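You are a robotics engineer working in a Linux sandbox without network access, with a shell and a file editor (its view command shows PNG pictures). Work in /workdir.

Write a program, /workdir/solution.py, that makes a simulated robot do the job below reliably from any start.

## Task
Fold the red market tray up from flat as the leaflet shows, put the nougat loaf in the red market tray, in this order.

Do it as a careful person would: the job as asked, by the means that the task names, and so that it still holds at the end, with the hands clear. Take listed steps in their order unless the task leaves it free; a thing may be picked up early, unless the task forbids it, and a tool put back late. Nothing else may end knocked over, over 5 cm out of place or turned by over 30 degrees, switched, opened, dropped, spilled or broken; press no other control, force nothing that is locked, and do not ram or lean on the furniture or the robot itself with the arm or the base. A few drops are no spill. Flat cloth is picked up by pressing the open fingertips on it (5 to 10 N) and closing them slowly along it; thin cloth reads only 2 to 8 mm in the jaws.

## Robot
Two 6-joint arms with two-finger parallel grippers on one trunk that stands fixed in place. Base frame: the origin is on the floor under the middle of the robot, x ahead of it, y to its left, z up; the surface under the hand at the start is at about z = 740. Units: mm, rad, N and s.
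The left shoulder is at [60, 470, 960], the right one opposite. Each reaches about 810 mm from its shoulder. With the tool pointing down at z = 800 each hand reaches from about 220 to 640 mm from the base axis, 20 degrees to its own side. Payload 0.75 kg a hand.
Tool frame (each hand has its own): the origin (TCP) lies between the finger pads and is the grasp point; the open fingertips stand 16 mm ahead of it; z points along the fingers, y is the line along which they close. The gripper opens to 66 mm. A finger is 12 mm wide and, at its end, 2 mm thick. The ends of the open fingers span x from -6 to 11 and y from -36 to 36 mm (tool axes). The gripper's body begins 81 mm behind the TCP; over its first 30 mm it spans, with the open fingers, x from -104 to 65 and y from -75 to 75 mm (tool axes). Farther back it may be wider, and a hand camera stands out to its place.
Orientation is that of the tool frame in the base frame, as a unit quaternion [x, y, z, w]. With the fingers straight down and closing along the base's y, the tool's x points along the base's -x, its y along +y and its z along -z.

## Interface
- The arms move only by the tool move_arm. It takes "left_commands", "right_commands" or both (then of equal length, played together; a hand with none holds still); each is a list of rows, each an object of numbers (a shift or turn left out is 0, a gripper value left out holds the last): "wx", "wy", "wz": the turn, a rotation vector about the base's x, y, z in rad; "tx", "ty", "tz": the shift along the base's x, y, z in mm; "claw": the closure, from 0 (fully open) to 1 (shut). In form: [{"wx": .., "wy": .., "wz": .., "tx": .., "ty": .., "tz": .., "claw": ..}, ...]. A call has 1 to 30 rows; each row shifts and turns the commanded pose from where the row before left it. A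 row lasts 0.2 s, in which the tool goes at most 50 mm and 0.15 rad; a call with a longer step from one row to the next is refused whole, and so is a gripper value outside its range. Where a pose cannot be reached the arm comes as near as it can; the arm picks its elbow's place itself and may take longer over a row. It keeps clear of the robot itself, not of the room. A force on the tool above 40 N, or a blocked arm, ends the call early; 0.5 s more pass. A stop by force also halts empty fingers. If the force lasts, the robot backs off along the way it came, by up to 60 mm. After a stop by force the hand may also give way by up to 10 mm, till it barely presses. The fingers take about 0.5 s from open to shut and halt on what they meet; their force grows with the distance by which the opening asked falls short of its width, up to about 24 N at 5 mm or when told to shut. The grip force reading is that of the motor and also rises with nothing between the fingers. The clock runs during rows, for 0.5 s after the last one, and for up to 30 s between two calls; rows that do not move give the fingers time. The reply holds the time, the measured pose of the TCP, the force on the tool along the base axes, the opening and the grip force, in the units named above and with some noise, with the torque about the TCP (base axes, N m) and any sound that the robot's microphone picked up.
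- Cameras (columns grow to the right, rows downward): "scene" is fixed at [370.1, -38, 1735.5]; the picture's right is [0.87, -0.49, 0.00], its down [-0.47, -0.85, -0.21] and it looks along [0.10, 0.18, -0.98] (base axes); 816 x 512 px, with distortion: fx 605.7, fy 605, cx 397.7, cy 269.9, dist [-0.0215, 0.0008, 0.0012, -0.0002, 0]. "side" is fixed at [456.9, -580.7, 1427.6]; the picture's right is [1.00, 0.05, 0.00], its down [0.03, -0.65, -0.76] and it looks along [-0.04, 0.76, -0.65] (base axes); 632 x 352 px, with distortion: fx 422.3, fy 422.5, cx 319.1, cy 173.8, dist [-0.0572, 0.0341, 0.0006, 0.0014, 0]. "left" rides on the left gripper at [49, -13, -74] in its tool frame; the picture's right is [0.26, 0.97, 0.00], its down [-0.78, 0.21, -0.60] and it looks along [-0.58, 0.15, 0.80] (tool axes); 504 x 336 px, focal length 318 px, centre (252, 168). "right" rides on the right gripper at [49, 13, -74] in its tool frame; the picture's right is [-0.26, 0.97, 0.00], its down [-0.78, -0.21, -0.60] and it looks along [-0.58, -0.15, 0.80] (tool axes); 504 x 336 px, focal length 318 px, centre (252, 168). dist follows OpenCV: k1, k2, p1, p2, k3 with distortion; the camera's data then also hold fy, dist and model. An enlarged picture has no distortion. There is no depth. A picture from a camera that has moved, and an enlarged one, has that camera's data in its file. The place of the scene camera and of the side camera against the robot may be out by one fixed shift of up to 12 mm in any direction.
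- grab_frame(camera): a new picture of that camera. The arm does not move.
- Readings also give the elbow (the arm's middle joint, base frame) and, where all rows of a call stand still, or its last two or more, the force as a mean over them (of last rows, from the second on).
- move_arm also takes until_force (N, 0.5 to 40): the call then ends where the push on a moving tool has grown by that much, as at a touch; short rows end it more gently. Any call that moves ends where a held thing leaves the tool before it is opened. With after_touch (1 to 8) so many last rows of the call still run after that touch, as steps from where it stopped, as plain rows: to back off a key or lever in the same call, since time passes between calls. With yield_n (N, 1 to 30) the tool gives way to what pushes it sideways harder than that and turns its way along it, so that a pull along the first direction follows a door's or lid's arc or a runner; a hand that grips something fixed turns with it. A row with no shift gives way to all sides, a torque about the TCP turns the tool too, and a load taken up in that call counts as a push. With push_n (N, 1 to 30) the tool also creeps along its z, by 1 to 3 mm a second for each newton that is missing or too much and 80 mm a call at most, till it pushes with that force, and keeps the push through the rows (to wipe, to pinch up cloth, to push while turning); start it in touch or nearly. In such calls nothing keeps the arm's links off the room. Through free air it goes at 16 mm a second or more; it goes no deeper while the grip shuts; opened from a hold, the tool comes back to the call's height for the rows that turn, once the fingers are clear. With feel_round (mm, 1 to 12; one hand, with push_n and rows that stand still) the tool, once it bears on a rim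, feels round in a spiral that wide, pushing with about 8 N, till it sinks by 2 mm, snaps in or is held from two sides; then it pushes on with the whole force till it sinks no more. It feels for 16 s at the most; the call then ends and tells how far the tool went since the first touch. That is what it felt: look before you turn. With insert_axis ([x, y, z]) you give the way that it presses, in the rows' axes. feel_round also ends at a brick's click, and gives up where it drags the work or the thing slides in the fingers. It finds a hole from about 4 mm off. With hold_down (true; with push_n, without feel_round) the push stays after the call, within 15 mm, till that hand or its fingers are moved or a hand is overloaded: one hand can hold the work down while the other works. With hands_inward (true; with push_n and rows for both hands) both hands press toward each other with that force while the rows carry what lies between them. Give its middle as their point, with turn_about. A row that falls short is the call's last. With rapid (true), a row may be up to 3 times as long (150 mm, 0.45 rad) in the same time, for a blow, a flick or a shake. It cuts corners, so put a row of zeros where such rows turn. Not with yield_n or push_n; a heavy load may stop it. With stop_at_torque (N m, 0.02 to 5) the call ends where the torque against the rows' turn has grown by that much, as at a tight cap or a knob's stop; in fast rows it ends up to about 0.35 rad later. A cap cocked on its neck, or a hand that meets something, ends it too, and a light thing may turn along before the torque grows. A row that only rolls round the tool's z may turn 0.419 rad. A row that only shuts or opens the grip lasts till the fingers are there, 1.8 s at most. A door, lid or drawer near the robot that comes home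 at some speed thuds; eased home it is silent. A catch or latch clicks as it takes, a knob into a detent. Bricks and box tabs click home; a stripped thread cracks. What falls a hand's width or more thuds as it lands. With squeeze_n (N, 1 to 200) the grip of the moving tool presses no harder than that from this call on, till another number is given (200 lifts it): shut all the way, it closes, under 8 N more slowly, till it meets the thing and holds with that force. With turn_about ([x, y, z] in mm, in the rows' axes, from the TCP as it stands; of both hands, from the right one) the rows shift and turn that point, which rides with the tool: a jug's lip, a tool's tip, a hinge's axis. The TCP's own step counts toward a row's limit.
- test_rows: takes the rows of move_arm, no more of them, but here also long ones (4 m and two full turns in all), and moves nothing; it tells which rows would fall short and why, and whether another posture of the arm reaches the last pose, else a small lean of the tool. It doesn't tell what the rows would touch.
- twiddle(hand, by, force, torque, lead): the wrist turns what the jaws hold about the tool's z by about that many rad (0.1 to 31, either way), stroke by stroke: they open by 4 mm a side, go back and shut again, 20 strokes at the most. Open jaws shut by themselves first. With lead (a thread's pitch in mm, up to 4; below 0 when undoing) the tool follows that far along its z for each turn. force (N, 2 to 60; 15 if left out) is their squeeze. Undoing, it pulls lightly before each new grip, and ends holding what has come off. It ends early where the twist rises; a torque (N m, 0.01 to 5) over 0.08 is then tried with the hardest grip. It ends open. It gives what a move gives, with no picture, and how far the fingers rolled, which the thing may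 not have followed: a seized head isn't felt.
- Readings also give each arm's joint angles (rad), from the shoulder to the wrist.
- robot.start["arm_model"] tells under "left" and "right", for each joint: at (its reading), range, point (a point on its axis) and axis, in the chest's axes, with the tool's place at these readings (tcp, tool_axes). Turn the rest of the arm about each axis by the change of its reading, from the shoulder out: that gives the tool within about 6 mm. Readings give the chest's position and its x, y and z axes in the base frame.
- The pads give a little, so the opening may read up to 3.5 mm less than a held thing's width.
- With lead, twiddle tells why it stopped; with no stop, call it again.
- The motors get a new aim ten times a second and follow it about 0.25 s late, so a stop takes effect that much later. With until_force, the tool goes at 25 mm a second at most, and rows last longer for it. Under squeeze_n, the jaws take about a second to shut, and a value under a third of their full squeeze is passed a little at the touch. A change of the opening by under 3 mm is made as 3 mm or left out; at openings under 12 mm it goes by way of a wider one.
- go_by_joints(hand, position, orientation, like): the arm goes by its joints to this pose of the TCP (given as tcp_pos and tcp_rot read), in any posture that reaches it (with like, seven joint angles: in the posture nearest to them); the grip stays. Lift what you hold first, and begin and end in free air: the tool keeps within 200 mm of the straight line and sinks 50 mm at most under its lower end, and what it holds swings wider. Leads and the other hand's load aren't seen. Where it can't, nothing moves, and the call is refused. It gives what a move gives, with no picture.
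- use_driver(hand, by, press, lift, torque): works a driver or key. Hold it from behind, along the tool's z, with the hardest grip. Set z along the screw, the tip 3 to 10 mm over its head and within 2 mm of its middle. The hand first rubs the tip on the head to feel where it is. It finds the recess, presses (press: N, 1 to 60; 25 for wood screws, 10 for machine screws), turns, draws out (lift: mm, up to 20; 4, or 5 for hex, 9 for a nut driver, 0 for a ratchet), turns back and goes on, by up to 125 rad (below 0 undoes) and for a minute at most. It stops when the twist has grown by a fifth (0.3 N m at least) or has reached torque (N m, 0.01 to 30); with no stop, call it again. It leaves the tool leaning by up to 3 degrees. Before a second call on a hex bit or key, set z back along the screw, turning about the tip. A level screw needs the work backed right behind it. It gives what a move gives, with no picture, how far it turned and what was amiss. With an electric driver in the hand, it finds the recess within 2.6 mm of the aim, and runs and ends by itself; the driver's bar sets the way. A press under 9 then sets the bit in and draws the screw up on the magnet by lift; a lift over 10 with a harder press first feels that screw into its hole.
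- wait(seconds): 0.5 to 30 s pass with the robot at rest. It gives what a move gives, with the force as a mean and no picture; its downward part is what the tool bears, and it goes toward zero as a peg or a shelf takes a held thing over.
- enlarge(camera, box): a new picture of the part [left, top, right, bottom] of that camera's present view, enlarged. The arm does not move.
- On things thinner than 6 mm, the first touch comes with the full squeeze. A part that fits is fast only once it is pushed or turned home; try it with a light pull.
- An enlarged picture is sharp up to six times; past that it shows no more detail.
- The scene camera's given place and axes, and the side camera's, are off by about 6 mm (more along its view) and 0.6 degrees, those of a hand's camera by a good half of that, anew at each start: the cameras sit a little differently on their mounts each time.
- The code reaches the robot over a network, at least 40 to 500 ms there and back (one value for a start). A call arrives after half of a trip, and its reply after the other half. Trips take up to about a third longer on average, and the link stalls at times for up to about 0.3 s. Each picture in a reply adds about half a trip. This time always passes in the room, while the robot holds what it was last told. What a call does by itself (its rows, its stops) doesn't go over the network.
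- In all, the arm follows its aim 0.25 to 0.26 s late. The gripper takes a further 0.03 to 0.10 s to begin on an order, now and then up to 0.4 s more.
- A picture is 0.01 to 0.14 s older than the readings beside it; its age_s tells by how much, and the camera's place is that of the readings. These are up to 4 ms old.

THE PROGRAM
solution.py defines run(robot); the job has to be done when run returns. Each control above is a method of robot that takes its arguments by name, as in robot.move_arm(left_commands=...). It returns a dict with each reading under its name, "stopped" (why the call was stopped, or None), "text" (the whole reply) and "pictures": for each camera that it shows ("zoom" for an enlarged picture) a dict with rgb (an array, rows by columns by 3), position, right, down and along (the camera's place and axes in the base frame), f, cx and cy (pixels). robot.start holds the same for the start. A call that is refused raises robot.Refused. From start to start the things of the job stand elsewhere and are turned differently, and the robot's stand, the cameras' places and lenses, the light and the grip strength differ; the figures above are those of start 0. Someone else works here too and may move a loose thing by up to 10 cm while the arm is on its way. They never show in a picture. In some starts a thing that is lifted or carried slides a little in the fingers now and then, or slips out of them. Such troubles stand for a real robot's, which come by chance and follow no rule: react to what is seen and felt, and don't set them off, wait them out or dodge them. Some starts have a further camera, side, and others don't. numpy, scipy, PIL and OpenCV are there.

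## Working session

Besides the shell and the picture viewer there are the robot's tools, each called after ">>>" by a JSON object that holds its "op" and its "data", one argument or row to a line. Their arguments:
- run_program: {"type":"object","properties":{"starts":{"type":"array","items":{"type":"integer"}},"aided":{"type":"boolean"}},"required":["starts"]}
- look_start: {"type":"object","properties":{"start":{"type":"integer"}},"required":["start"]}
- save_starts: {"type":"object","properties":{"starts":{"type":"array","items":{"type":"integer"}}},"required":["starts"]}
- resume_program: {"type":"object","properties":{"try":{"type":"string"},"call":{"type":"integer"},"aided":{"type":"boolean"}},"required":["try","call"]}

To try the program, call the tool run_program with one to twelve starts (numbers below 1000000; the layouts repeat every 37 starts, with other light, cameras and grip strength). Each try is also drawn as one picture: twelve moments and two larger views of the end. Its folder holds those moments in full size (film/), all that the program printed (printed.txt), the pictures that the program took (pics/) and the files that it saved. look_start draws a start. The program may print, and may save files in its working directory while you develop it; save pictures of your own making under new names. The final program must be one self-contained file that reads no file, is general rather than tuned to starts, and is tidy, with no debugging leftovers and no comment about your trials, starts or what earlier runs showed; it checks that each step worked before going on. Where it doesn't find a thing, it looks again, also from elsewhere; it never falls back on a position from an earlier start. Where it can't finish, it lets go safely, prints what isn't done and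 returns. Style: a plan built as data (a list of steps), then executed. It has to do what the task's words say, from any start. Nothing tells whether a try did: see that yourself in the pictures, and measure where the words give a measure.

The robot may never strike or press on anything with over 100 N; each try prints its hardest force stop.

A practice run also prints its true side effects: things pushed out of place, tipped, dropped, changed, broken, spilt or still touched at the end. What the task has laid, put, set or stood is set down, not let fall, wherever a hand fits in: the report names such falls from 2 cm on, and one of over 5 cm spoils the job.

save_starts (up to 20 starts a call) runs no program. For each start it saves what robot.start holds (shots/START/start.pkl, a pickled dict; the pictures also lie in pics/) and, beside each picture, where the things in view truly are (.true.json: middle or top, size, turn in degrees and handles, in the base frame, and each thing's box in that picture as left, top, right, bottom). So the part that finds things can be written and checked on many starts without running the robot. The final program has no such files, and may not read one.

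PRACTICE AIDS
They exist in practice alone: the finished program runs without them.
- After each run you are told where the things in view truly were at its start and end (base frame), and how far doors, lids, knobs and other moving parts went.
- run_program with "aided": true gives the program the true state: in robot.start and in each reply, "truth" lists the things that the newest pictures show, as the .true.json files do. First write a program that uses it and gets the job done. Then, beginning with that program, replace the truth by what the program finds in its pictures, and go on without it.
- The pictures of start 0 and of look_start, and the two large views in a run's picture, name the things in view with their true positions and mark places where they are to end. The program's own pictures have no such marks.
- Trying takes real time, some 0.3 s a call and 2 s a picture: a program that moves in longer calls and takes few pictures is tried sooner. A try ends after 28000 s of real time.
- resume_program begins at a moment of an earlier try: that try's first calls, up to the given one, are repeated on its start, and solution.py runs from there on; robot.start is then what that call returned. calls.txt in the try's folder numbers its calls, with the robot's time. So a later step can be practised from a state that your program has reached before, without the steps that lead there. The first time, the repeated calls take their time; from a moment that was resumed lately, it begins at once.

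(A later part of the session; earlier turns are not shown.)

>>> {"op": "run_program", "data": {
  "starts": [0,2,5,9,11,14],
  "aided": true
}}

```text
start 0: the program ran to its end; ended at 348 s after 140 calls; force stops 0; side effects: none; picture: runs/069_start0/film.png
truly, at the start (base frame, mm): red market tray middle [428.0, 219.0, 741.0], turned 83.0 degrees; nougat loaf middle [447.0, -132.0, 757.0], turned -13.0 degrees; red market tray inside top [424.0, 219.0, 742.0], turned 83.0 degrees; red market tray left inner wall middle [408.0, 54.0, 741.0], turned to -0.0 degrees (shut 90.0, open 0.0); red market tray left wall top middle [411.0, 80.0, 741.0], turned to -0.0 degrees (shut 90.0, open 0.0); red market tray right back ear middle [368.0, 338.0, 741.0], turned to 0.0 degrees (shut 90.0, open 0.0); red market tray back wall middle [353.0, 228.0, 741.0], turned to -0.0 degrees (shut 90.0, open 0.0); red market tray left outer wall middle [414.0, 105.0, 741.0], turned to 0.0 degrees (shut 90.0, open 0.0); red market tray left back ear middle [341.0, 118.0, 741.0], turned to 0.0 degrees (shut 90.0, open 0.0); red market tray right outer wall middle [442.0, 332.0, 741.0], turned to 0.0 degrees (shut 90.0, open 0.0); red market tray right wall top middle [445.0, 358.0, 741.0], turned to -0.0 degrees (shut 90.0, open 0.0); red market tray right inner wall middle [448.0, 383.0, 741.0], turned to -0.0 degrees (shut 90.0, open 0.0); red market tray left front ear middle [488.0, 100.0, 741.0], turned to -0.0 degrees (shut 90.0, open 0.0); red market tray right front ear middle [515.0, 320.0, 741.0], turned to 0.0 degrees (shut 90.0, open 0.0); red market tray front wall middle [503.0, 210.0, 741.0], turned to -0.0 degrees (shut 90.0, open 0.0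)
truly, at the end (base frame, mm): red market tray middle [428.0, 219.0, 741.0], turned 83.0 degrees; nougat loaf middle [432.0, -191.0, 757.0], turned -82.0 degrees; red market tray inside top [424.0, 219.0, 742.0], turned 83.0 degrees; red market tray right back ear middle [368.0, 338.0, 741.0], turned to 0.0 degrees (shut 90.0, open 0.0); red market tray left inner wall middle [408.0, 54.0, 741.0], turned to -0.0 degrees (shut 90.0, open 0.0); red market tray right inner wall middle [448.0, 383.0, 741.0], turned to -0.0 degrees (shut 90.0, open 0.0); red market tray right wall top middle [445.0, 358.0, 741.0], turned to -0.0 degrees (shut 90.0, open 0.0); red market tray right outer wall middle [442.0, 332.0, 741.0], turned to 0.0 degrees (shut 90.0, open 0.0); red market tray left wall top middle [411.0, 80.0, 741.0], turned to -0.0 degrees (shut 90.0, open 0.0); red market tray back wall middle [353.0, 228.0, 741.0], turned to -0.0 degrees (shut 90.0, open 0.0); red market tray left front ear middle [488.0, 100.0, 741.0], turned to -0.0 degrees (shut 90.0, open 0.0); red market tray left outer wall middle [414.0, 105.0, 741.0], turned to 0.0 degrees (shut 90.0, open 0.0); red market tray right front ear middle [515.0, 320.0, 741.0], turned to 0.0 degrees (shut 90.0, open 0.0); red market tray left back ear middle [341.0, 118.0, 741.0], turned to 0.0 degrees (shut 90.0, open 0.0); red market tray front wall middle [503.0, 210.0, 741.0], turned to -0.0 degrees (shut 90.0, open 0.0)
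truly, parts that move: red market tray left inner wall turns from 90 (shut) to 0 (open) degrees: -0 at the start, -0 to -0 on the way, -0 at the end; red market tray left wall top turns from 90 (shut) to 0 (open) degrees: -0 at the start, -0 to -0 on the way, -0 at the end; red market tray right back ear turns from 90 (shut) to 0 (open) degrees: 0 at the start, 0 to 0 on the way, 0 at the end; red market tray back wall turns from 90 (shut) to 0 (open) degrees: -0 at the start, -0 to -0 on the way, -0 at the end; red market tray left outer wall turns from 90 (shut) to 0 (open) degrees: 0 at the start, 0 to 0 on the way, 0 at the end; red market tray left back ear turns from 90 (shut) to 0 (open) degrees: 0 at the start, 0 to 0 on the way, 0 at the end; red market tray right outer wall turns from 90 (shut) to 0 (open) degrees: 0 at the start, 0 to 0 on the way, 0 at the end; red market tray right wall top turns from 90 (shut) to 0 (open) degrees: -0 at the start, -0 to -0 on the way, -0 at the end
finished @428,217/83

start 2: the program ran to its end; ended at 363 s after 146 calls; force stops 0; side effects: none; picture: runs/069_start2/film.png
truly, at the start (base frame, mm): red market tray middle [466.0, 177.0, 741.0], turned 82.0 degrees; nougat loaf middle [441.0, -196.0, 757.0], turned 140.0 degrees; red market tray inside top [462.0, 178.0, 742.0], turned 82.0 degrees; red market tray back wall middle [391.0, 188.0, 741.0], turned to -0.0 degrees (shut 90.0, open 0.0); red market tray right back ear middle [408.0, 297.0, 741.0], turned to 0.0 degrees (shut 90.0, open 0.0); red market tray left back ear middle [378.0, 78.0, 741.0], turned to 0.0 degrees (shut 90.0, open 0.0); red market tray right outer wall middle [481.0, 291.0, 741.0], turned to 0.0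 degrees (shut 90.0, open 0.0); red market tray right wall top middle [485.0, 316.0, 741.0], turned to -0.0 degrees (shut 90.0, open 0.0); red market tray left outer wall middle [450.0, 64.0, 741.0], turned to 0.0 degrees (shut 90.0, open 0.0); red market tray front wall middle [541.0, 167.0, 741.0], turned to -0.0 degrees (shut 90.0, open 0.0); red market tray right inner wall middle [488.0, 342.0, 741.0], turned to -0.0 degrees (shut 90.0, open 0.0); red market tray left wall top middle [447.0, 38.0, 741.0], turned to -0.0 degrees (shut 90.0, open 0.0); red market tray right front ear middle [554.0, 277.0, 741.0], turned to 0.0 degrees (shut 90.0, open 0.0); red market tray left inner wall middle [443.0, 13.0, 741.0], turned to -0.0 degrees (shut 90.0, open 0.0); red market tray left front ear middle [524.0, 58.0, 741.0], turned to -0.0 degrees (shut 90.0, open 0.0)
truly, at the end (base frame, mm): red market tray middle [466.0, 177.0, 741.0], turned 82.0 degrees; nougat loaf middle [416.0, -196.0, 757.0], turned 89.0 degrees; red market tray inside top [462.0, 178.0, 742.0], turned 82.0 degrees; red market tray left inner wall middle [443.0, 13.0, 741.0], turned to -0.0 degrees (shut 90.0, open 0.0); red market tray left wall top middle [447.0, 38.0, 741.0], turned to -0.0 degrees (shut 90.0, open 0.0); red market tray right back ear middle [408.0, 297.0, 741.0], turned to 0.0 degrees (shut 90.0, open 0.0); red market tray left outer wall middle [450.0, 64.0, 741.0], turned to 0.0 degrees (shut 90.0, open 0.0); red market tray left front ear middle [524.0, 58.0, 741.0], turned to -0.0 degrees (shut 90.0, open 0.0); red market tray left back ear middle [378.0, 78.0, 741.0], turned to 0.0 degrees (shut 90.0, open 0.0); red market tray right inner wall middle [488.0,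 342.0, 741.0], turned to -0.0 degrees (shut 90.0, open 0.0); red market tray right wall top middle [485.0, 316.0, 741.0], turned to -0.0 degrees (shut 90.0, open 0.0); red market tray right outer wall middle [481.0, 291.0, 741.0], turned to 0.0 degrees (shut 90.0, open 0.0); red market tray back wall middle [391.0, 188.0, 741.0], turned to -0.0 degrees (shut 90.0, open 0.0); red market tray right front ear middle [554.0, 277.0, 741.0], turned to 0.0 degrees (shut 90.0, open 0.0); red market tray front wall middle [541.0, 167.0, 741.0], turned to -0.0 degrees (shut 90.0, open 0.0)
truly, parts that move: red market tray back wall turns from 90 (shut) to 0 (open) degrees: -0 at the start, -0 to -0 on the way, -0 at the end; red market tray right back ear turns from 90 (shut) to 0 (open) degrees: 0 at the start, 0 to 0 on the way, 0 at the end; red market tray left back ear turns from 90 (shut) to 0 (open) degrees: 0 at the start, 0 to 0 on the way, 0 at the end; red market tray right outer wall turns from 90 (shut) to 0 (open) degrees: 0 at the start, 0 to 0 on the way, 0 at the end; red market tray right wall top turns from 90 (shut) to 0 (open) degrees: -0 at the start, -0 to -0 on the way, -0 at the end; red market tray left outer wall turns from 90 (shut) to 0 (open) degrees: 0 at the start, 0 to 0 on the way, 0 at the end; red market tray front wall turns from 90 (shut) to 0 (open) degrees: -0 at the start, -0 to -0 on the way, -0 at the end; red market tray right inner wall turns from 90 (shut) to 0 (open) degrees: -0 at the start, -0 to -0 on the way, -0 at the end
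finished @467,180/82

start 5: the program ran to its end; ended at 334 s after 142 calls; force stops 0; side effects: none; picture: runs/069_start5/film.png
truly, at the start (base frame, mm): red market tray middle [321.0, 20.0, 741.0], turned -123.0 degrees; nougat loaf middle [466.0, -218.0, 757.0], turned 158.0 degrees; red market tray inside top [324.0, 17.0, 742.0], turned -123.0 degrees; red market tray right back ear middle [323.0, -113.0, 741.0], turned to 0.0 degrees (shut 90.0, open 0.0); red market tray right inner wall middle [231.0, -120.0, 741.0], turned to -0.0 degrees (shut 90.0, open 0.0); red market tray front wall middle [257.0, 61.0, 741.0], turned to -0.0 degrees (shut 90.0, open 0.0); red market tray right wall top middle [245.0, -98.0, 741.0], turned to -0.0 degrees (shut 90.0, open 0.0); red market tray left front ear middle [319.0, 153.0, 741.0], turned to -0.0 degrees (shut 90.0, open 0.0); red market tray right outer wall middle [259.0, -77.0, 741.0], turned to 0.0 degrees (shut 90.0, open 0.0); red market tray back wall middle [384.0, -21.0, 741.0], turned to -0.0 degrees (shut 90.0, open 0.0); red market tray left outer wall middle [383.0, 116.0, 741.0], turned to 0.0 degrees (shut 90.0, open 0.0); red market tray left wall top middle [397.0, 138.0, 741.0], turned to -0.0 degrees (shut 90.0, open 0.0); red market tray left inner wall middle [411.0, 159.0, 741.0], turned to -0.0 degrees (shut 90.0, open 0.0); red market tray right front ear middle [199.0, -33.0, 741.0], turned to 0.0 degrees (shut 90.0, open 0.0); red market tray left back ear middle [443.0, 73.0, 741.0], turned to 0.0 degrees (shut 90.0, open 0.0); leaflet middle [697.0, 30.0, 873.0], turned -99.0 degrees
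truly, at the end (base frame, mm): red market tray middle [321.0, 20.0, 741.0], turned -123.0 degrees; nougat loaf middle [431.0, -162.0, 757.0], turned 94.0 degrees; red market tray inside top [324.0, 17.0, 742.0], turned -123.0 degrees; red market tray right back ear middle [323.0, -113.0, 741.0], turned to 0.0 degrees (shut 90.0, open 0.0); red market tray back wall middle [384.0, -21.0, 741.0], turned to -0.0 degrees (shut 90.0, open 0.0); red market tray right outer wall middle [259.0, -77.0, 741.0], turned to 0.0 degrees (shut 90.0, open 0.0); red market tray right wall top middle [245.0, -98.0, 741.0], turned to -0.0 degrees (shut 90.0, open 0.0); red market tray right inner wall middle [231.0, -120.0, 741.0], turned to -0.0 degrees (shut 90.0, open 0.0); red market tray left back ear middle [443.0, 73.0, 741.0], turned to 0.0 degrees (shut 90.0, open 0.0); red market tray right front ear middle [199.0, -33.0, 741.0], turned to 0.0 degrees (shut 90.0, open 0.0); red market tray front wall middle [257.0, 61.0, 741.0], turned to -0.0 degrees (shut 90.0, open 0.0); red market tray left outer wall middle [383.0, 116.0, 741.0], turned to 0.0 degrees (shut 90.0, open 0.0); red market tray left wall top middle [397.0, 138.0, 741.0], turned to -0.0 degrees (shut 90.0, open 0.0); leaflet middle [697.0, 30.0, 873.0], turned -99.0 degrees; red market tray left inner wall middle [411.0, 159.0, 741.0], turned to -0.0 degrees (shut 90.0, open 0.0); red market tray left front ear middle [319.0, 153.0, 741.0], turned to -0.0 degrees (shut 90.0, open 0.0)
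truly, parts that move: red market tray right back ear turns from 90 (shut) to 0 (open) degrees: 0 at the start, 0 to 0 on the way, 0 at the end; red market tray right inner wall turns from 90 (shut) to 0 (open) degrees: -0 at the start, -0 to -0 on the way, -0 at the end; red market tray front wall turns from 90 (shut) to 0 (open) degrees: -0 at the start, -0 to -0 on the way, -0 at the end; red market tray right wall top turns from 90 (shut) to 0 (open) degrees: -0 at the start, -0 to -0 on the way, -0 at the end; red market tray left front ear turns from 90 (shut) to 0 (open) degrees: -0 at the start, -0 to -0 on the way, -0 at the end; red market tray right outer wall turns from 90 (shut) to 0 (open) degrees: 0 at the start, 0 to 0 on the way, 0 at the end; red market tray back wall turns from 90 (shut) to 0 (open) degrees: -0 at the start, -0 to -0 on the way, -0 at the end; red market tray left outer wall turns from 90 (shut) to 0 (open) degrees: 0 at the start, 0 to 0 on the way, 0 at the end
finished @323,19/58

start 9: the program ran to its end; ended at 317 s after 142 calls; force stops 0; side effects: none; picture: runs/069_start9/film.png
truly, at the start (base frame, mm): red market tray middle [430.0, 102.0, 741.0], turned -115.0 degrees; nougat loaf middle [545.0, -157.0, 757.0], turned -141.0 degrees; red market tray inside top [434.0, 101.0, 742.0], turned -115.0 degrees; red market tray right inner wall middle [360.0, -48.0, 741.0], turned to -0.0 degrees (shut 90.0, open 0.0); red market tray right wall top middle [371.0, -25.0, 741.0], turned to -0.0 degrees (shut 90.0, open 0.0); red market tray right outer wall middle [382.0, -1.0, 741.0], turned to 0.0 degrees (shut 90.0, open 0.0); red market tray right back ear middle [450.0, -29.0, 741.0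], turned to 0.0 degrees (shut 90.0, open 0.0); red market tray right front ear middle [316.0, 33.0, 741.0], turned to 0.0 degrees (shut 90.0, open 0.0); red market tray left front ear middle [410.0, 234.0, 741.0], turned to -0.0 degrees (shut 90.0, open 0.0); red market tray front wall middle [361.0, 134.0, 741.0], turned to -0.0 degrees (shut 90.0, open 0.0); red market tray left outer wall middle [478.0, 206.0, 741.0], turned to 0.0 degrees (shut 90.0, open 0.0); red market tray left wall top middle [489.0, 229.0, 741.0], turned to -0.0 degrees (shut 90.0, open 0.0); red market tray left inner wall middle [500.0, 252.0, 741.0], turned to -0.0 degrees (shut 90.0, open 0.0); red market tray back wall middle [498.0, 70.0, 741.0], turned to -0.0 degrees (shut 90.0, open 0.0); red market tray left back ear middle [544.0, 171.0, 741.0], turned to 0.0 degrees (shut 90.0, open 0.0)
truly, at the end (base frame, mm): red market tray middle [430.0, 102.0, 741.0], turned -115.0 degrees; nougat loaf middle [430.0, -197.0, 757.0], turned -89.0 degrees; red market tray inside top [434.0, 101.0, 742.0], turned -115.0 degrees; red market tray right inner wall middle [360.0, -48.0, 741.0], turned to -0.0 degrees (shut 90.0, open 0.0); red market tray right back ear middle [450.0, -29.0, 741.0], turned to 0.0 degrees (shut 90.0, open 0.0); red market tray right wall top middle [371.0, -25.0, 741.0], turned to -0.0 degrees (shut 90.0, open 0.0); red market tray right outer wall middle [382.0, -1.0, 741.0], turned to 0.0 degrees (shut 90.0, open 0.0); red market tray right front ear middle [316.0, 33.0, 741.0], turned to 0.0 degrees (shut 90.0, open 0.0); red market tray back wall middle [498.0, 70.0, 741.0], turned to -0.0 degrees (shut 90.0, open 0.0); red market tray left front ear middle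 [410.0, 234.0, 741.0], turned to -0.0 degrees (shut 90.0, open 0.0); red market tray left inner wall middle [500.0, 252.0, 741.0], turned to -0.0 degrees (shut 90.0, open 0.0); red market tray left wall top middle [489.0, 229.0, 741.0], turned to -0.0 degrees (shut 90.0, open 0.0); red market tray front wall middle [361.0, 134.0, 741.0], turned to -0.0 degrees (shut 90.0, open 0.0); red market tray left outer wall middle [478.0, 206.0, 741.0], turned to 0.0 degrees (shut 90.0, open 0.0); red market tray left back ear middle [544.0, 171.0, 741.0], turned to 0.0 degrees (shut 90.0, open 0.0); leaflet middle [780.0, 12.0, 873.0], turned -90.0 degrees
truly, parts that move: red market tray right inner wall turns from 90 (shut) to 0 (open) degrees: -0 at the start, -0 to -0 on the way, -0 at the end; red market tray right wall top turns from 90 (shut) to 0 (open) degrees: -0 at the start, -0 to -0 on the way, -0 at the end; red market tray right outer wall turns from 90 (shut) to 0 (open) degrees: 0 at the start, 0 to 0 on the way, 0 at the end; red market tray right back ear turns from 90 (shut) to 0 (open) degrees: 0 at the start, 0 to 0 on the way, 0 at the end; red market tray right front ear turns from 90 (shut) to 0 (open) degrees: 0 at the start, 0 to 0 on the way, 0 at the end; red market tray left front ear turns from 90 (shut) to 0 (open) degrees: -0 at the start, -0 to -0 on the way, -0 at the end; red market tray front wall turns from 90 (shut) to 0 (open) degrees: -0 at the start, -0 to -0 on the way, -0 at the end; red market tray left outer wall turns from 90 (shut) to 0 (open) degrees: 0 at the start, 0 to 0 on the way, 0 at the end
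finished @430,105/65

start 11: the program ran to its end; ended at 314 s after 136 calls; force stops 0; side effects: none; picture: runs/069_start11/film.png
truly, at the start (base frame, mm): red market tray middle [506.0, 218.0, 741.0], turned -77.0 degrees; nougat loaf middle [406.0, -44.0, 757.0], turned -112.0 degrees; red market tray inside top [510.0, 219.0, 742.0], turned -77.0 degrees; red market tray left front ear middle [410.0, 310.0, 741.0], turned to -0.0 degrees (shut 90.0, open 0.0); red market tray left inner wall middle [470.0, 380.0, 741.0], turned to -0.0 degrees (shut 90.0, open 0.0); red market tray left wall top middle [475.0, 355.0, 741.0], turned to -0.0 degrees (shut 90.0, open 0.0); red market tray left outer wall middle [481.0, 330.0, 741.0], turned to 0.0 degrees (shut 90.0, open 0.0); red market tray front wall middle [432.0, 202.0, 741.0], turned to -0.0 degrees (shut 90.0, open 0.0); red market tray left back ear middle [554.0, 342.0, 741.0], turned to 0.0 degrees (shut 90.0, open 0.0); red market tray right front ear middle [458.0, 94.0, 741.0], turned to 0.0 degrees (shut 90.0, open 0.0); red market tray back wall middle [580.0, 235.0, 741.0], turned to -0.0 degrees (shut 90.0, open 0.0); red market tray right inner wall middle [542.0, 57.0, 741.0], turned to -0.0 degrees (shut 90.0, open 0.0); red market tray right wall top middle [537.0, 81.0, 741.0], turned to -0.0 degrees (shut 90.0, open 0.0); red market tray right outer wall middle [531.0, 106.0, 741.0], turned to 0.0 degrees (shut 90.0, open 0.0); red market tray right back ear middle [602.0, 126.0, 741.0], turned to 0.0 degrees (shut 90.0, open 0.0)
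truly, at the end (base frame, mm): red market tray middle [506.0, 218.0, 741.0], turned -77.0 degrees; nougat loaf middle [431.0, -177.0, 757.0], turned -90.0 degrees; red market tray inside top [510.0, 219.0, 742.0], turned -77.0 degrees; red market tray left front ear middle [410.0, 310.0, 741.0], turned to -0.0 degrees (shut 90.0, open 0.0); red market tray right inner wall middle [542.0, 57.0, 741.0], turned to -0.0 degrees (shut 90.0, open 0.0); red market tray left inner wall middle [470.0, 380.0, 741.0], turned to -0.0 degrees (shut 90.0, open 0.0); red market tray right front ear middle [458.0, 94.0, 741.0], turned to 0.0 degrees (shut 90.0, open 0.0); red market tray left wall top middle [475.0, 355.0, 741.0], turned to -0.0 degrees (shut 90.0, open 0.0); red market tray right wall top middle [537.0, 81.0, 741.0], turned to -0.0 degrees (shut 90.0, open 0.0); red market tray left outer wall middle [481.0, 330.0, 741.0], turned to 0.0 degrees (shut 90.0, open 0.0); red market tray right outer wall middle [531.0, 106.0, 741.0], turned to 0.0 degrees (shut 90.0, open 0.0); red market tray front wall middle [432.0, 202.0, 741.0], turned to -0.0 degrees (shut 90.0, open 0.0); red market tray left back ear middle [554.0, 342.0, 741.0], turned to 0.0 degrees (shut 90.0, open 0.0); red market tray right back ear middle [602.0, 126.0, 741.0], turned to 0.0 degrees (shut 90.0, open 0.0); red market tray back wall middle [580.0, 235.0, 741.0], turned to -0.0 degrees (shut 90.0, open 0.0); leaflet middle [763.0, 123.0, 873.0], turned -98.0 degrees
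truly, parts that move: red market tray left front ear turns from 90 (shut) to 0 (open) degrees: -0 at the start, -0 to -0 on the way, -0 at the end; red market tray left inner wall turns from 90 (shut) to 0 (open) degrees: -0 at the start, -0 to -0 on the way, -0 at the end; red market tray left wall top turns from 90 (shut) to 0 (open) degrees: -0 at the start, -0 to -0 on the way, -0 at the end; red market tray left outer wall turns from 90 (shut) to 0 (open) degrees: 0 at the start, 0 to 0 on the way, 0 at the end; red market tray front wall turns from 90 (shut) to 0 (open) degrees: -0 at the start, -0 to -0 on the way, -0 at the end; red market tray left back ear turns from 90 (shut) to 0 (open) degrees: 0 at the start, 0 to 0 on the way, 0 at the end; red market tray right front ear turns from 90 (shut) to 0 (open) degrees: 0 at the start, 0 to 0 on the way, 0 at the end; red market tray back wall turns from 90 (shut) to 0 (open) degrees: -0 at the start, -0 to -0 on the way, -0 at the end
finished @508,218/102

start 14: the program ran to its end; ended at 351 s after 149 calls; force stops 0; side effects: none; picture: runs/069_start14/film.png
truly, at the start (base frame, mm): red market tray middle [383.0, 44.0, 741.0], turned 89.0 degrees; nougat loaf middle [412.0, -231.0, 757.0], turned 118.0 degrees; red market tray inside top [379.0, 44.0, 742.0], turned 89.0 degrees; red market tray left inner wall middle [379.0, -121.0, 741.0], turned to -0.0 degrees (shut 90.0, open 0.0); red market tray left wall top middle [379.0, -96.0, 741.0], turned to -0.0 degrees (shut 90.0, open 0.0); red market tray left back ear middle [306.0, -64.0, 741.0], turned to 0.0 degrees (shut 90.0, open 0.0); red market tray left outer wall middle [380.0, -70.0, 741.0], turned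 to 0.0 degrees (shut 90.0, open 0.0); red market tray left front ear middle [454.0, -68.0, 741.0], turned to -0.0 degrees (shut 90.0, open 0.0); red market tray right back ear middle [312.0, 157.0, 741.0], turned to 0.0 degrees (shut 90.0, open 0.0); red market tray right outer wall middle [386.0, 159.0, 741.0], turned to 0.0 degrees (shut 90.0, open 0.0); red market tray right wall top middle [386.0, 185.0, 741.0], turned to -0.0 degrees (shut 90.0, open 0.0); red market tray right inner wall middle [387.0, 210.0, 741.0], turned to -0.0 degrees (shut 90.0, open 0.0); red market tray back wall middle [307.0, 46.0, 741.0], turned to -0.0 degrees (shut 90.0, open 0.0); red market tray right front ear middle [459.0, 153.0, 741.0], turned to 0.0 degrees (shut 90.0, open 0.0); red market tray front wall middle [458.0, 43.0, 741.0], turned to -0.0 degrees (shut 90.0, open 0.0); leaflet middle [686.0, -11.0, 873.0], turned -94.0 degrees
truly, at the end (base frame, mm): red market tray middle [383.0, 61.0, 741.0], turned 92.0 degrees; nougat loaf middle [415.0, -201.0, 757.0], turned 89.0 degrees; red market tray inside top [379.0, 61.0, 742.0], turned 92.0 degrees; red market tray left inner wall middle [388.0, -104.0, 741.0], turned to -0.1 degrees (shut 90.0, open 0.0); red market tray left wall top middle [387.0, -79.0, 741.0], turned to -0.1 degrees (shut 90.0, open 0.0); red market tray left outer wall middle [386.0, -53.0, 741.0], turned to 0.1 degrees (shut 90.0, open 0.0); red market tray left front ear middle [460.0, -47.0, 741.0], turned to 0.0 degrees (shut 90.0, open 0.0); red market tray left back ear middle [312.0, -51.0, 741.0], turned to 0.0 degrees (shut 90.0, open 0.0); red market tray front wall middle [459.0, 63.0, 741.0], turned to 0.0 degrees (shut 90.0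, open 0.0); red market tray back wall middle [307.0, 59.0, 741.0], turned to -0.0 degrees (shut 90.0, open 0.0); red market tray right inner wall middle [379.0, 227.0, 741.0], turned to -0.0 degrees (shut 90.0, open 0.0); leaflet middle [686.0, -11.0, 873.0], turned -94.0 degrees; red market tray right wall top middle [379.0, 202.0, 741.0], turned to -0.0 degrees (shut 90.0, open 0.0); red market tray right back ear middle [306.0, 170.0, 741.0], turned to 0.0 degrees (shut 90.0, open 0.0); red market tray right outer wall middle [380.0, 176.0, 741.0], turned to 0.0 degrees (shut 90.0, open 0.0); red market tray right front ear middle [454.0, 174.0, 741.0], turned to 0.0 degrees (shut 90.0, open 0.0)
truly, parts that move: red market tray left inner wall turns from 90 (shut) to 0 (open) degrees: -0 at the start, -0.1 to -0 on the way, -0.1 at the end; red market tray left wall top turns from 90 (shut) to 0 (open) degrees: -0 at the start, -0.1 to -0 on the way, -0.1 at the end; red market tray left back ear turns from 90 (shut) to 0 (open) degrees: 0 at the start, 0 to 0 on the way, 0 at the end; red market tray left outer wall turns from 90 (shut) to 0 (open) degrees: 0 at the start, 0 to 0.1 on the way, 0.1 at the end; red market tray left front ear turns from 90 (shut) to 0 (open) degrees: -0 at the start, -0 to -0 on the way, 0 at the end; red market tray right back ear turns from 90 (shut) to 0 (open) degrees: 0 at the start, 0 to 0 on the way, 0 at the end; red market tray right outer wall turns from 90 (shut) to 0 (open) degrees: 0 at the start, 0 to 0 on the way, 0 at the end; red market tray right wall top turns from 90 (shut) to 0 (open) degrees: -0 at the start, -0 to -0 on the way, -0 at the end
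finished @380,44/88
```

```bash
cd /workdir && for d in runs/069_*; do echo $d; grep -E "^RES|saved s0|SURVEY" $d/log.txt | cut -c1-130; done
```

```text
runs/069_start0
SURVEY @441,223/83  [13.2  3.8 -0.3] {'near_edge': 268.0, 'leaflet': array([714., 198.,  20.]), 'loaf': array([ 457.5, -129. ,  16
SURVEY @428,217/83  [ 0.1 -2.4 -0.2] {'near_edge': 256.0, 'leaflet': array([700., 192.,  20.]), 'loaf': array([ 445. , -134.5,  16
## saved s0 call 39 real 78 sim 124
RES S 4 z 5 w 48.5 48.7 up:-20(z0 t0)
RES S 5 z 5 w 46.8 46.8 up:-1(z14 t1) wait:-17(z0 t0)
RES S 5 z 12 w 46.6 46.8 up:-18(z0 t1)
RES S 5.5 z 5 w 46.3 46.3 up:-4(z10 t2) wait:-1(z8 t4) y:-0(z8 t5) -y:-1(z3 t7) x:-1(z0 t8)
RES S 6 z 5 w 45.6 45.6 up:-1(z17 t0) wait:+1(z18 t0) y:-1(z20 t1) -y:+1(z17 t0) x:-0(z18 t0)
RES S 6 z 12 w 46.3 46.3 up:-18(z0 t0)
RES S 6.5 z 5 w 46.3 45.4 up:-1(z16 t1) wait:+1(z17 t0) y:-0(z20 t0) -y:+0(z17 t0) x:-0(z17 t0)
RES S 6.5 z 5 w 45.6 45.4 up:-2(z15 t1) wait:+1(z17 t0) y:-0(z18 t0) -y:+0(z15 t0) x:-0(z15 t0)
RES S 6.5 z 12 w 46.3 45.1 up:-13(z3 t1) wait:-0(z5 t0) y:-0(z7 t0) -y:+0(z4 t0) x:-0(z4 t0)
runs/069_start11
SURVEY @508,217/103  [ 1.6 -1.4 -0.1] {'near_edge': 256.0, 'leaflet': array([665., 129.,  -8.]), 'loaf': array([406.5, -47. ,  67.
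SURVEY @508,218/102  [ 2.5  0.4 -0.5] {'near_edge': 260.0, 'leaflet': array([663., 131.,  -8.]), 'loaf': array([405.5, -43. ,  67.
## saved s0 call 42 real 79 sim 128
RES S 4 z 5 w 47.8 48.0 up:-16(z0 t1)
RES S 5 z 5 w 47.5 47.8 up:-18(z0 t1)
RES S 5 z 12 w 47.5 47.0 up:-17(z0 t0)
RES S 5.5 z 5 w 46.5 46.8 up:-16(z0 t1)
RES S 6 z 5 w 46.2 45.2 up:-8(z6 t1) wait:-0(z7 t1) y:-12(z0 t0)
RES S 6 z 12 w 45.8 45.8 up:-9(z6 t2) wait:-10(z0 t1)
RES S 6.5 z 5 w 46.0 45.0 up:-1(z15 t1) wait:-1(z12 t3) y:+0(z14 t3) -y:-1(z11 t3) x:+0(z11 t3)
RES S 6.5 z 5 w 46.0 44.8 up:-4(z11 t1) wait:-1(z9 t3) y:-1(z11 t4) -y:+0(z7 t4) x:-1(z6 t4)
RES S 6.5 z 12 w 46.0 45.0 up:-6(z11 t1) wait:-0(z12 t1) y:+1(z16 t0) -y:-1(z11 t1) x:-12(z0 t1)
runs/069_start14
SURVEY @397,48/89  [13.9  3.7 -0.3] {'near_edge': 220.0, 'leaflet': array([599.,  -7.,  -4.]), 'loaf': array([ 425.5, -229. ,  118
SURVEY @380,44/88  [-3.1  0.1 -0.6] {'near_edge': 204.0, 'leaflet': array([580., -11.,  -4.]), 'loaf': array([ 407. , -232. ,  117
## saved s0 call 43 real 89 sim 147
RES S 4 z 5 w 48.2 48.2 up:-17(z0 t1)
RES S 5 z 5 w 46.9 46.2 up:-9(z7 t1) wait:-0(z7 t1) y:-2(z8 t1) -y:-3(z2 t1) x:-1(z1 t1)
RES S 5 z 12 w 46.9 46.2 up:-15(z2 t1) wait:-3(z1 t1) y:-0(z2 t1) -y:-0(z0 t1)
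RES S 5.5 z 5 w 45.2 45.2 up:-3(z13 t1) wait:-0(z14 t1) y:+0(z18 t1) -y:-0(z13 t1) x:-0(z15 t1)
RES S 6 z 5 w 45.5 45.5 up:-18(z0 t1)
RES S 6 z 12 w 45.5 45.5 up:-6(z13 t1) wait:-0(z14 t1) y:+1(z16 t1) -y:-0(z13 t1) x:-13(z0 t1)
RES S 6.5 z 5 w 45.5 45.5 up:-0(z17 t1) wait:+0(z18 t1) y:+0(z20 t1) -y:+0(z16 t1) x:-0(z16 t1)
RES S 6.5 z 5 w 45.5 45.5 up:-0(z15 t1) wait:-0(z16 t1) y:+0(z19 t1) -y:-0(z16 t1) x:+0(z15 t1)
RES S 6.5 z 12 w 45.5 45.5 up:-3(z16 t1) wait:+0(z17 t1) y:-0(z18 t1) -y:+0(z15 t1) x:-0(z16 t1)
runs/069_start2
SURVEY @458,197/83  [-7.8 20.   0.7] {'near_edge': 300.0, 'leaflet': array([695., 271.,  15.]), 'loaf': array([ 434.5, -180.5,  14
SURVEY @467,180/82  [1.1 3.3 0.4] {'near_edge': 308.0, 'leaflet': array([702., 253.,  14.]), 'loaf': array([ 441.5, -194.5,  140. 
## saved s0 call 42 real 89 sim 142
RES S 4 z 5 w 48.4 48.4 up:-17(z0 t0)
RES S 5 z 5 w 47.2 45.6 up:-0(z17 t0) wait:-1(z18 t0) y:+0(z20 t0) -y:+0(z17 t0) x:+0(z17 t0)
RES S 5 z 12 w 46.8 47.2 up:-18(z0 t0)
RES S 5.5 z 5 w 46.4 46.4 up:-0(z19 t0) wait:+0(z18 t1) y:-1(z18 t2) -y:+0(z13 t3) x:-0(z11 t4)
RES S 6 z 5 w 46.4 45.2 up:-1(z16 t0) wait:-0(z17 t0) y:-0(z20 t0) -y:+0(z17 t0) x:+0(z17 t0)
RES S 6 z 12 w 46.0 46.0 up:-10(z6 t2) wait:-9(z0 t1)
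RES S 6.5 z 5 w 45.2 45.2 up:-0(z16 t0) wait:+0(z17 t0) y:-0(z20 t1) -y:+0(z17 t0) x:+0(z17 t0)
RES S 6.5 z 5 w 45.6 45.2 up:-0(z15 t1) wait:-0(z17 t1) y:+1(z19 t0) -y:-1(z16 t0) x:-0(z16 t0)
RES S 6.5 z 12 w 46.0 45.6 up:-1(z16 t1) wait:-0(z18 t1) y:+0(z21 t0) -y:-0(z18 t0) x:+1(z17 t0)
runs/069_start5
SURVEY @329,34/57  [ 8.  14.2 -0.2] {'near_edge': 190.0, 'leaflet': array([602.,  52.,  -9.]), 'loaf': array([ 470.5, -204.5,  157
SURVEY @323,19/58  [ 2.  -0.7  0.5] {'near_edge': 190.0, 'leaflet': array([597.,  41.,  -8.]), 'loaf': array([ 468., -218.,  158.]
## saved s0 call 44 real 93 sim 141
RES S 4 z 5 w 49.0 49.0 up:-16(z0 t0)
RES S 5 z 5 w 46.8 46.8 up:-9(z0 t6) wait:-3(z0 t4) y:-3(z0 t3) -y:-0(z0 t0)
RES S 5 z 12 w 47.0 47.2 up:-16(z0 t0)
RES S 5.5 z 5 w 47.0 46.8 up:-11(z0 t4) wait:-6(z0 t0)
RES S 6 z 5 w 46.0 46.2 up:-5(z0 t9) wait:-0(z0 t9) y:-3(z0 t10) -y:-8(z0 t0)
RES S 6 z 12 w 47.0 42.5 up:-10(z0 t6) wait:-0(z0 t6) y:-14(z0 t0)
RES S 6.5 z 5 w 45.8 44.5 up:-1(z14 t0) wait:-0(z16 t1) y:+0(z19 t1) -y:+0(z15 t0) x:+0(z16 t0)
RES S 6.5 z 5 w 45.5 45.0 up:-1(z15 t0) wait:+1(z16 t1) y:-1(z20 t1) -y:+0(z14 t1) x:-0(z14 t1)
RES S 6.5 z 12 w 45.8 44.5 up:-11(z3 t3) wait:-8(z0 t1)
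runs/069_start9
SURVEY @437,92/65  [  6.5 -10.1  -0.1] {'near_edge': 264.0, 'leaflet': array([685.,  -5.,   0.]), 'loaf': array([ 550. , -167.5,  
SURVEY @430,105/65  [-0.3  3.3  0.4] {'near_edge': 256.0, 'leaflet': array([678.,  11.,   1.]), 'loaf': array([ 545.5, -153.5,   3
## saved s0 call 38 real 80 sim 119
RES S 4 z 5 w 48.0 48.4 up:-18(z0 t0)
RES S 5 z 5 w 46.4 46.4 up:-1(z12 t2) wait:-11(z0 t5) y:-2(z0 t5) -y:-5(z0 t0)
RES S 5 z 12 w 46.0 46.8 up:-18(z0 t1)
RES S 5.5 z 5 w 46.0 46.0 up:-0(z14 t1) wait:-2(z9 t5) y:-11(z0 t6) -y:-3(z0 t1)
RES S 6 z 5 w 46.4 45.2 up:-1(z14 t1) wait:+0(z14 t2) y:-1(z15 t3) -y:-0(z8 t5) x:-1(z7 t7)
RES S 6 z 12 w 46.4 45.2 up:-3(z13 t1) wait:+0(z15 t0) y:-0(z19 t0) -y:-0(z15 t0) x:+0(z15 t1)
RES S 6.5 z 5 w 45.6 45.6 up:-1(z15 t1) wait:-0(z11 t5) y:-1(z10 t7) -y:-2(z1 t10) x:-4(z0 t8)
RES S 6.5 z 5 w 46.0 45.6 up:-5(z11 t1) wait:-11(z0 t2) y:-1(z3 t2) -y:-0(z0 t0)
RES S 6.5 z 12 w 45.6 45.6 up:-1(z17 t1) wait:-0(z17 t1) y:+0(z19 t2) -y:-1(z13 t3) x:-2(z11 t4)
```

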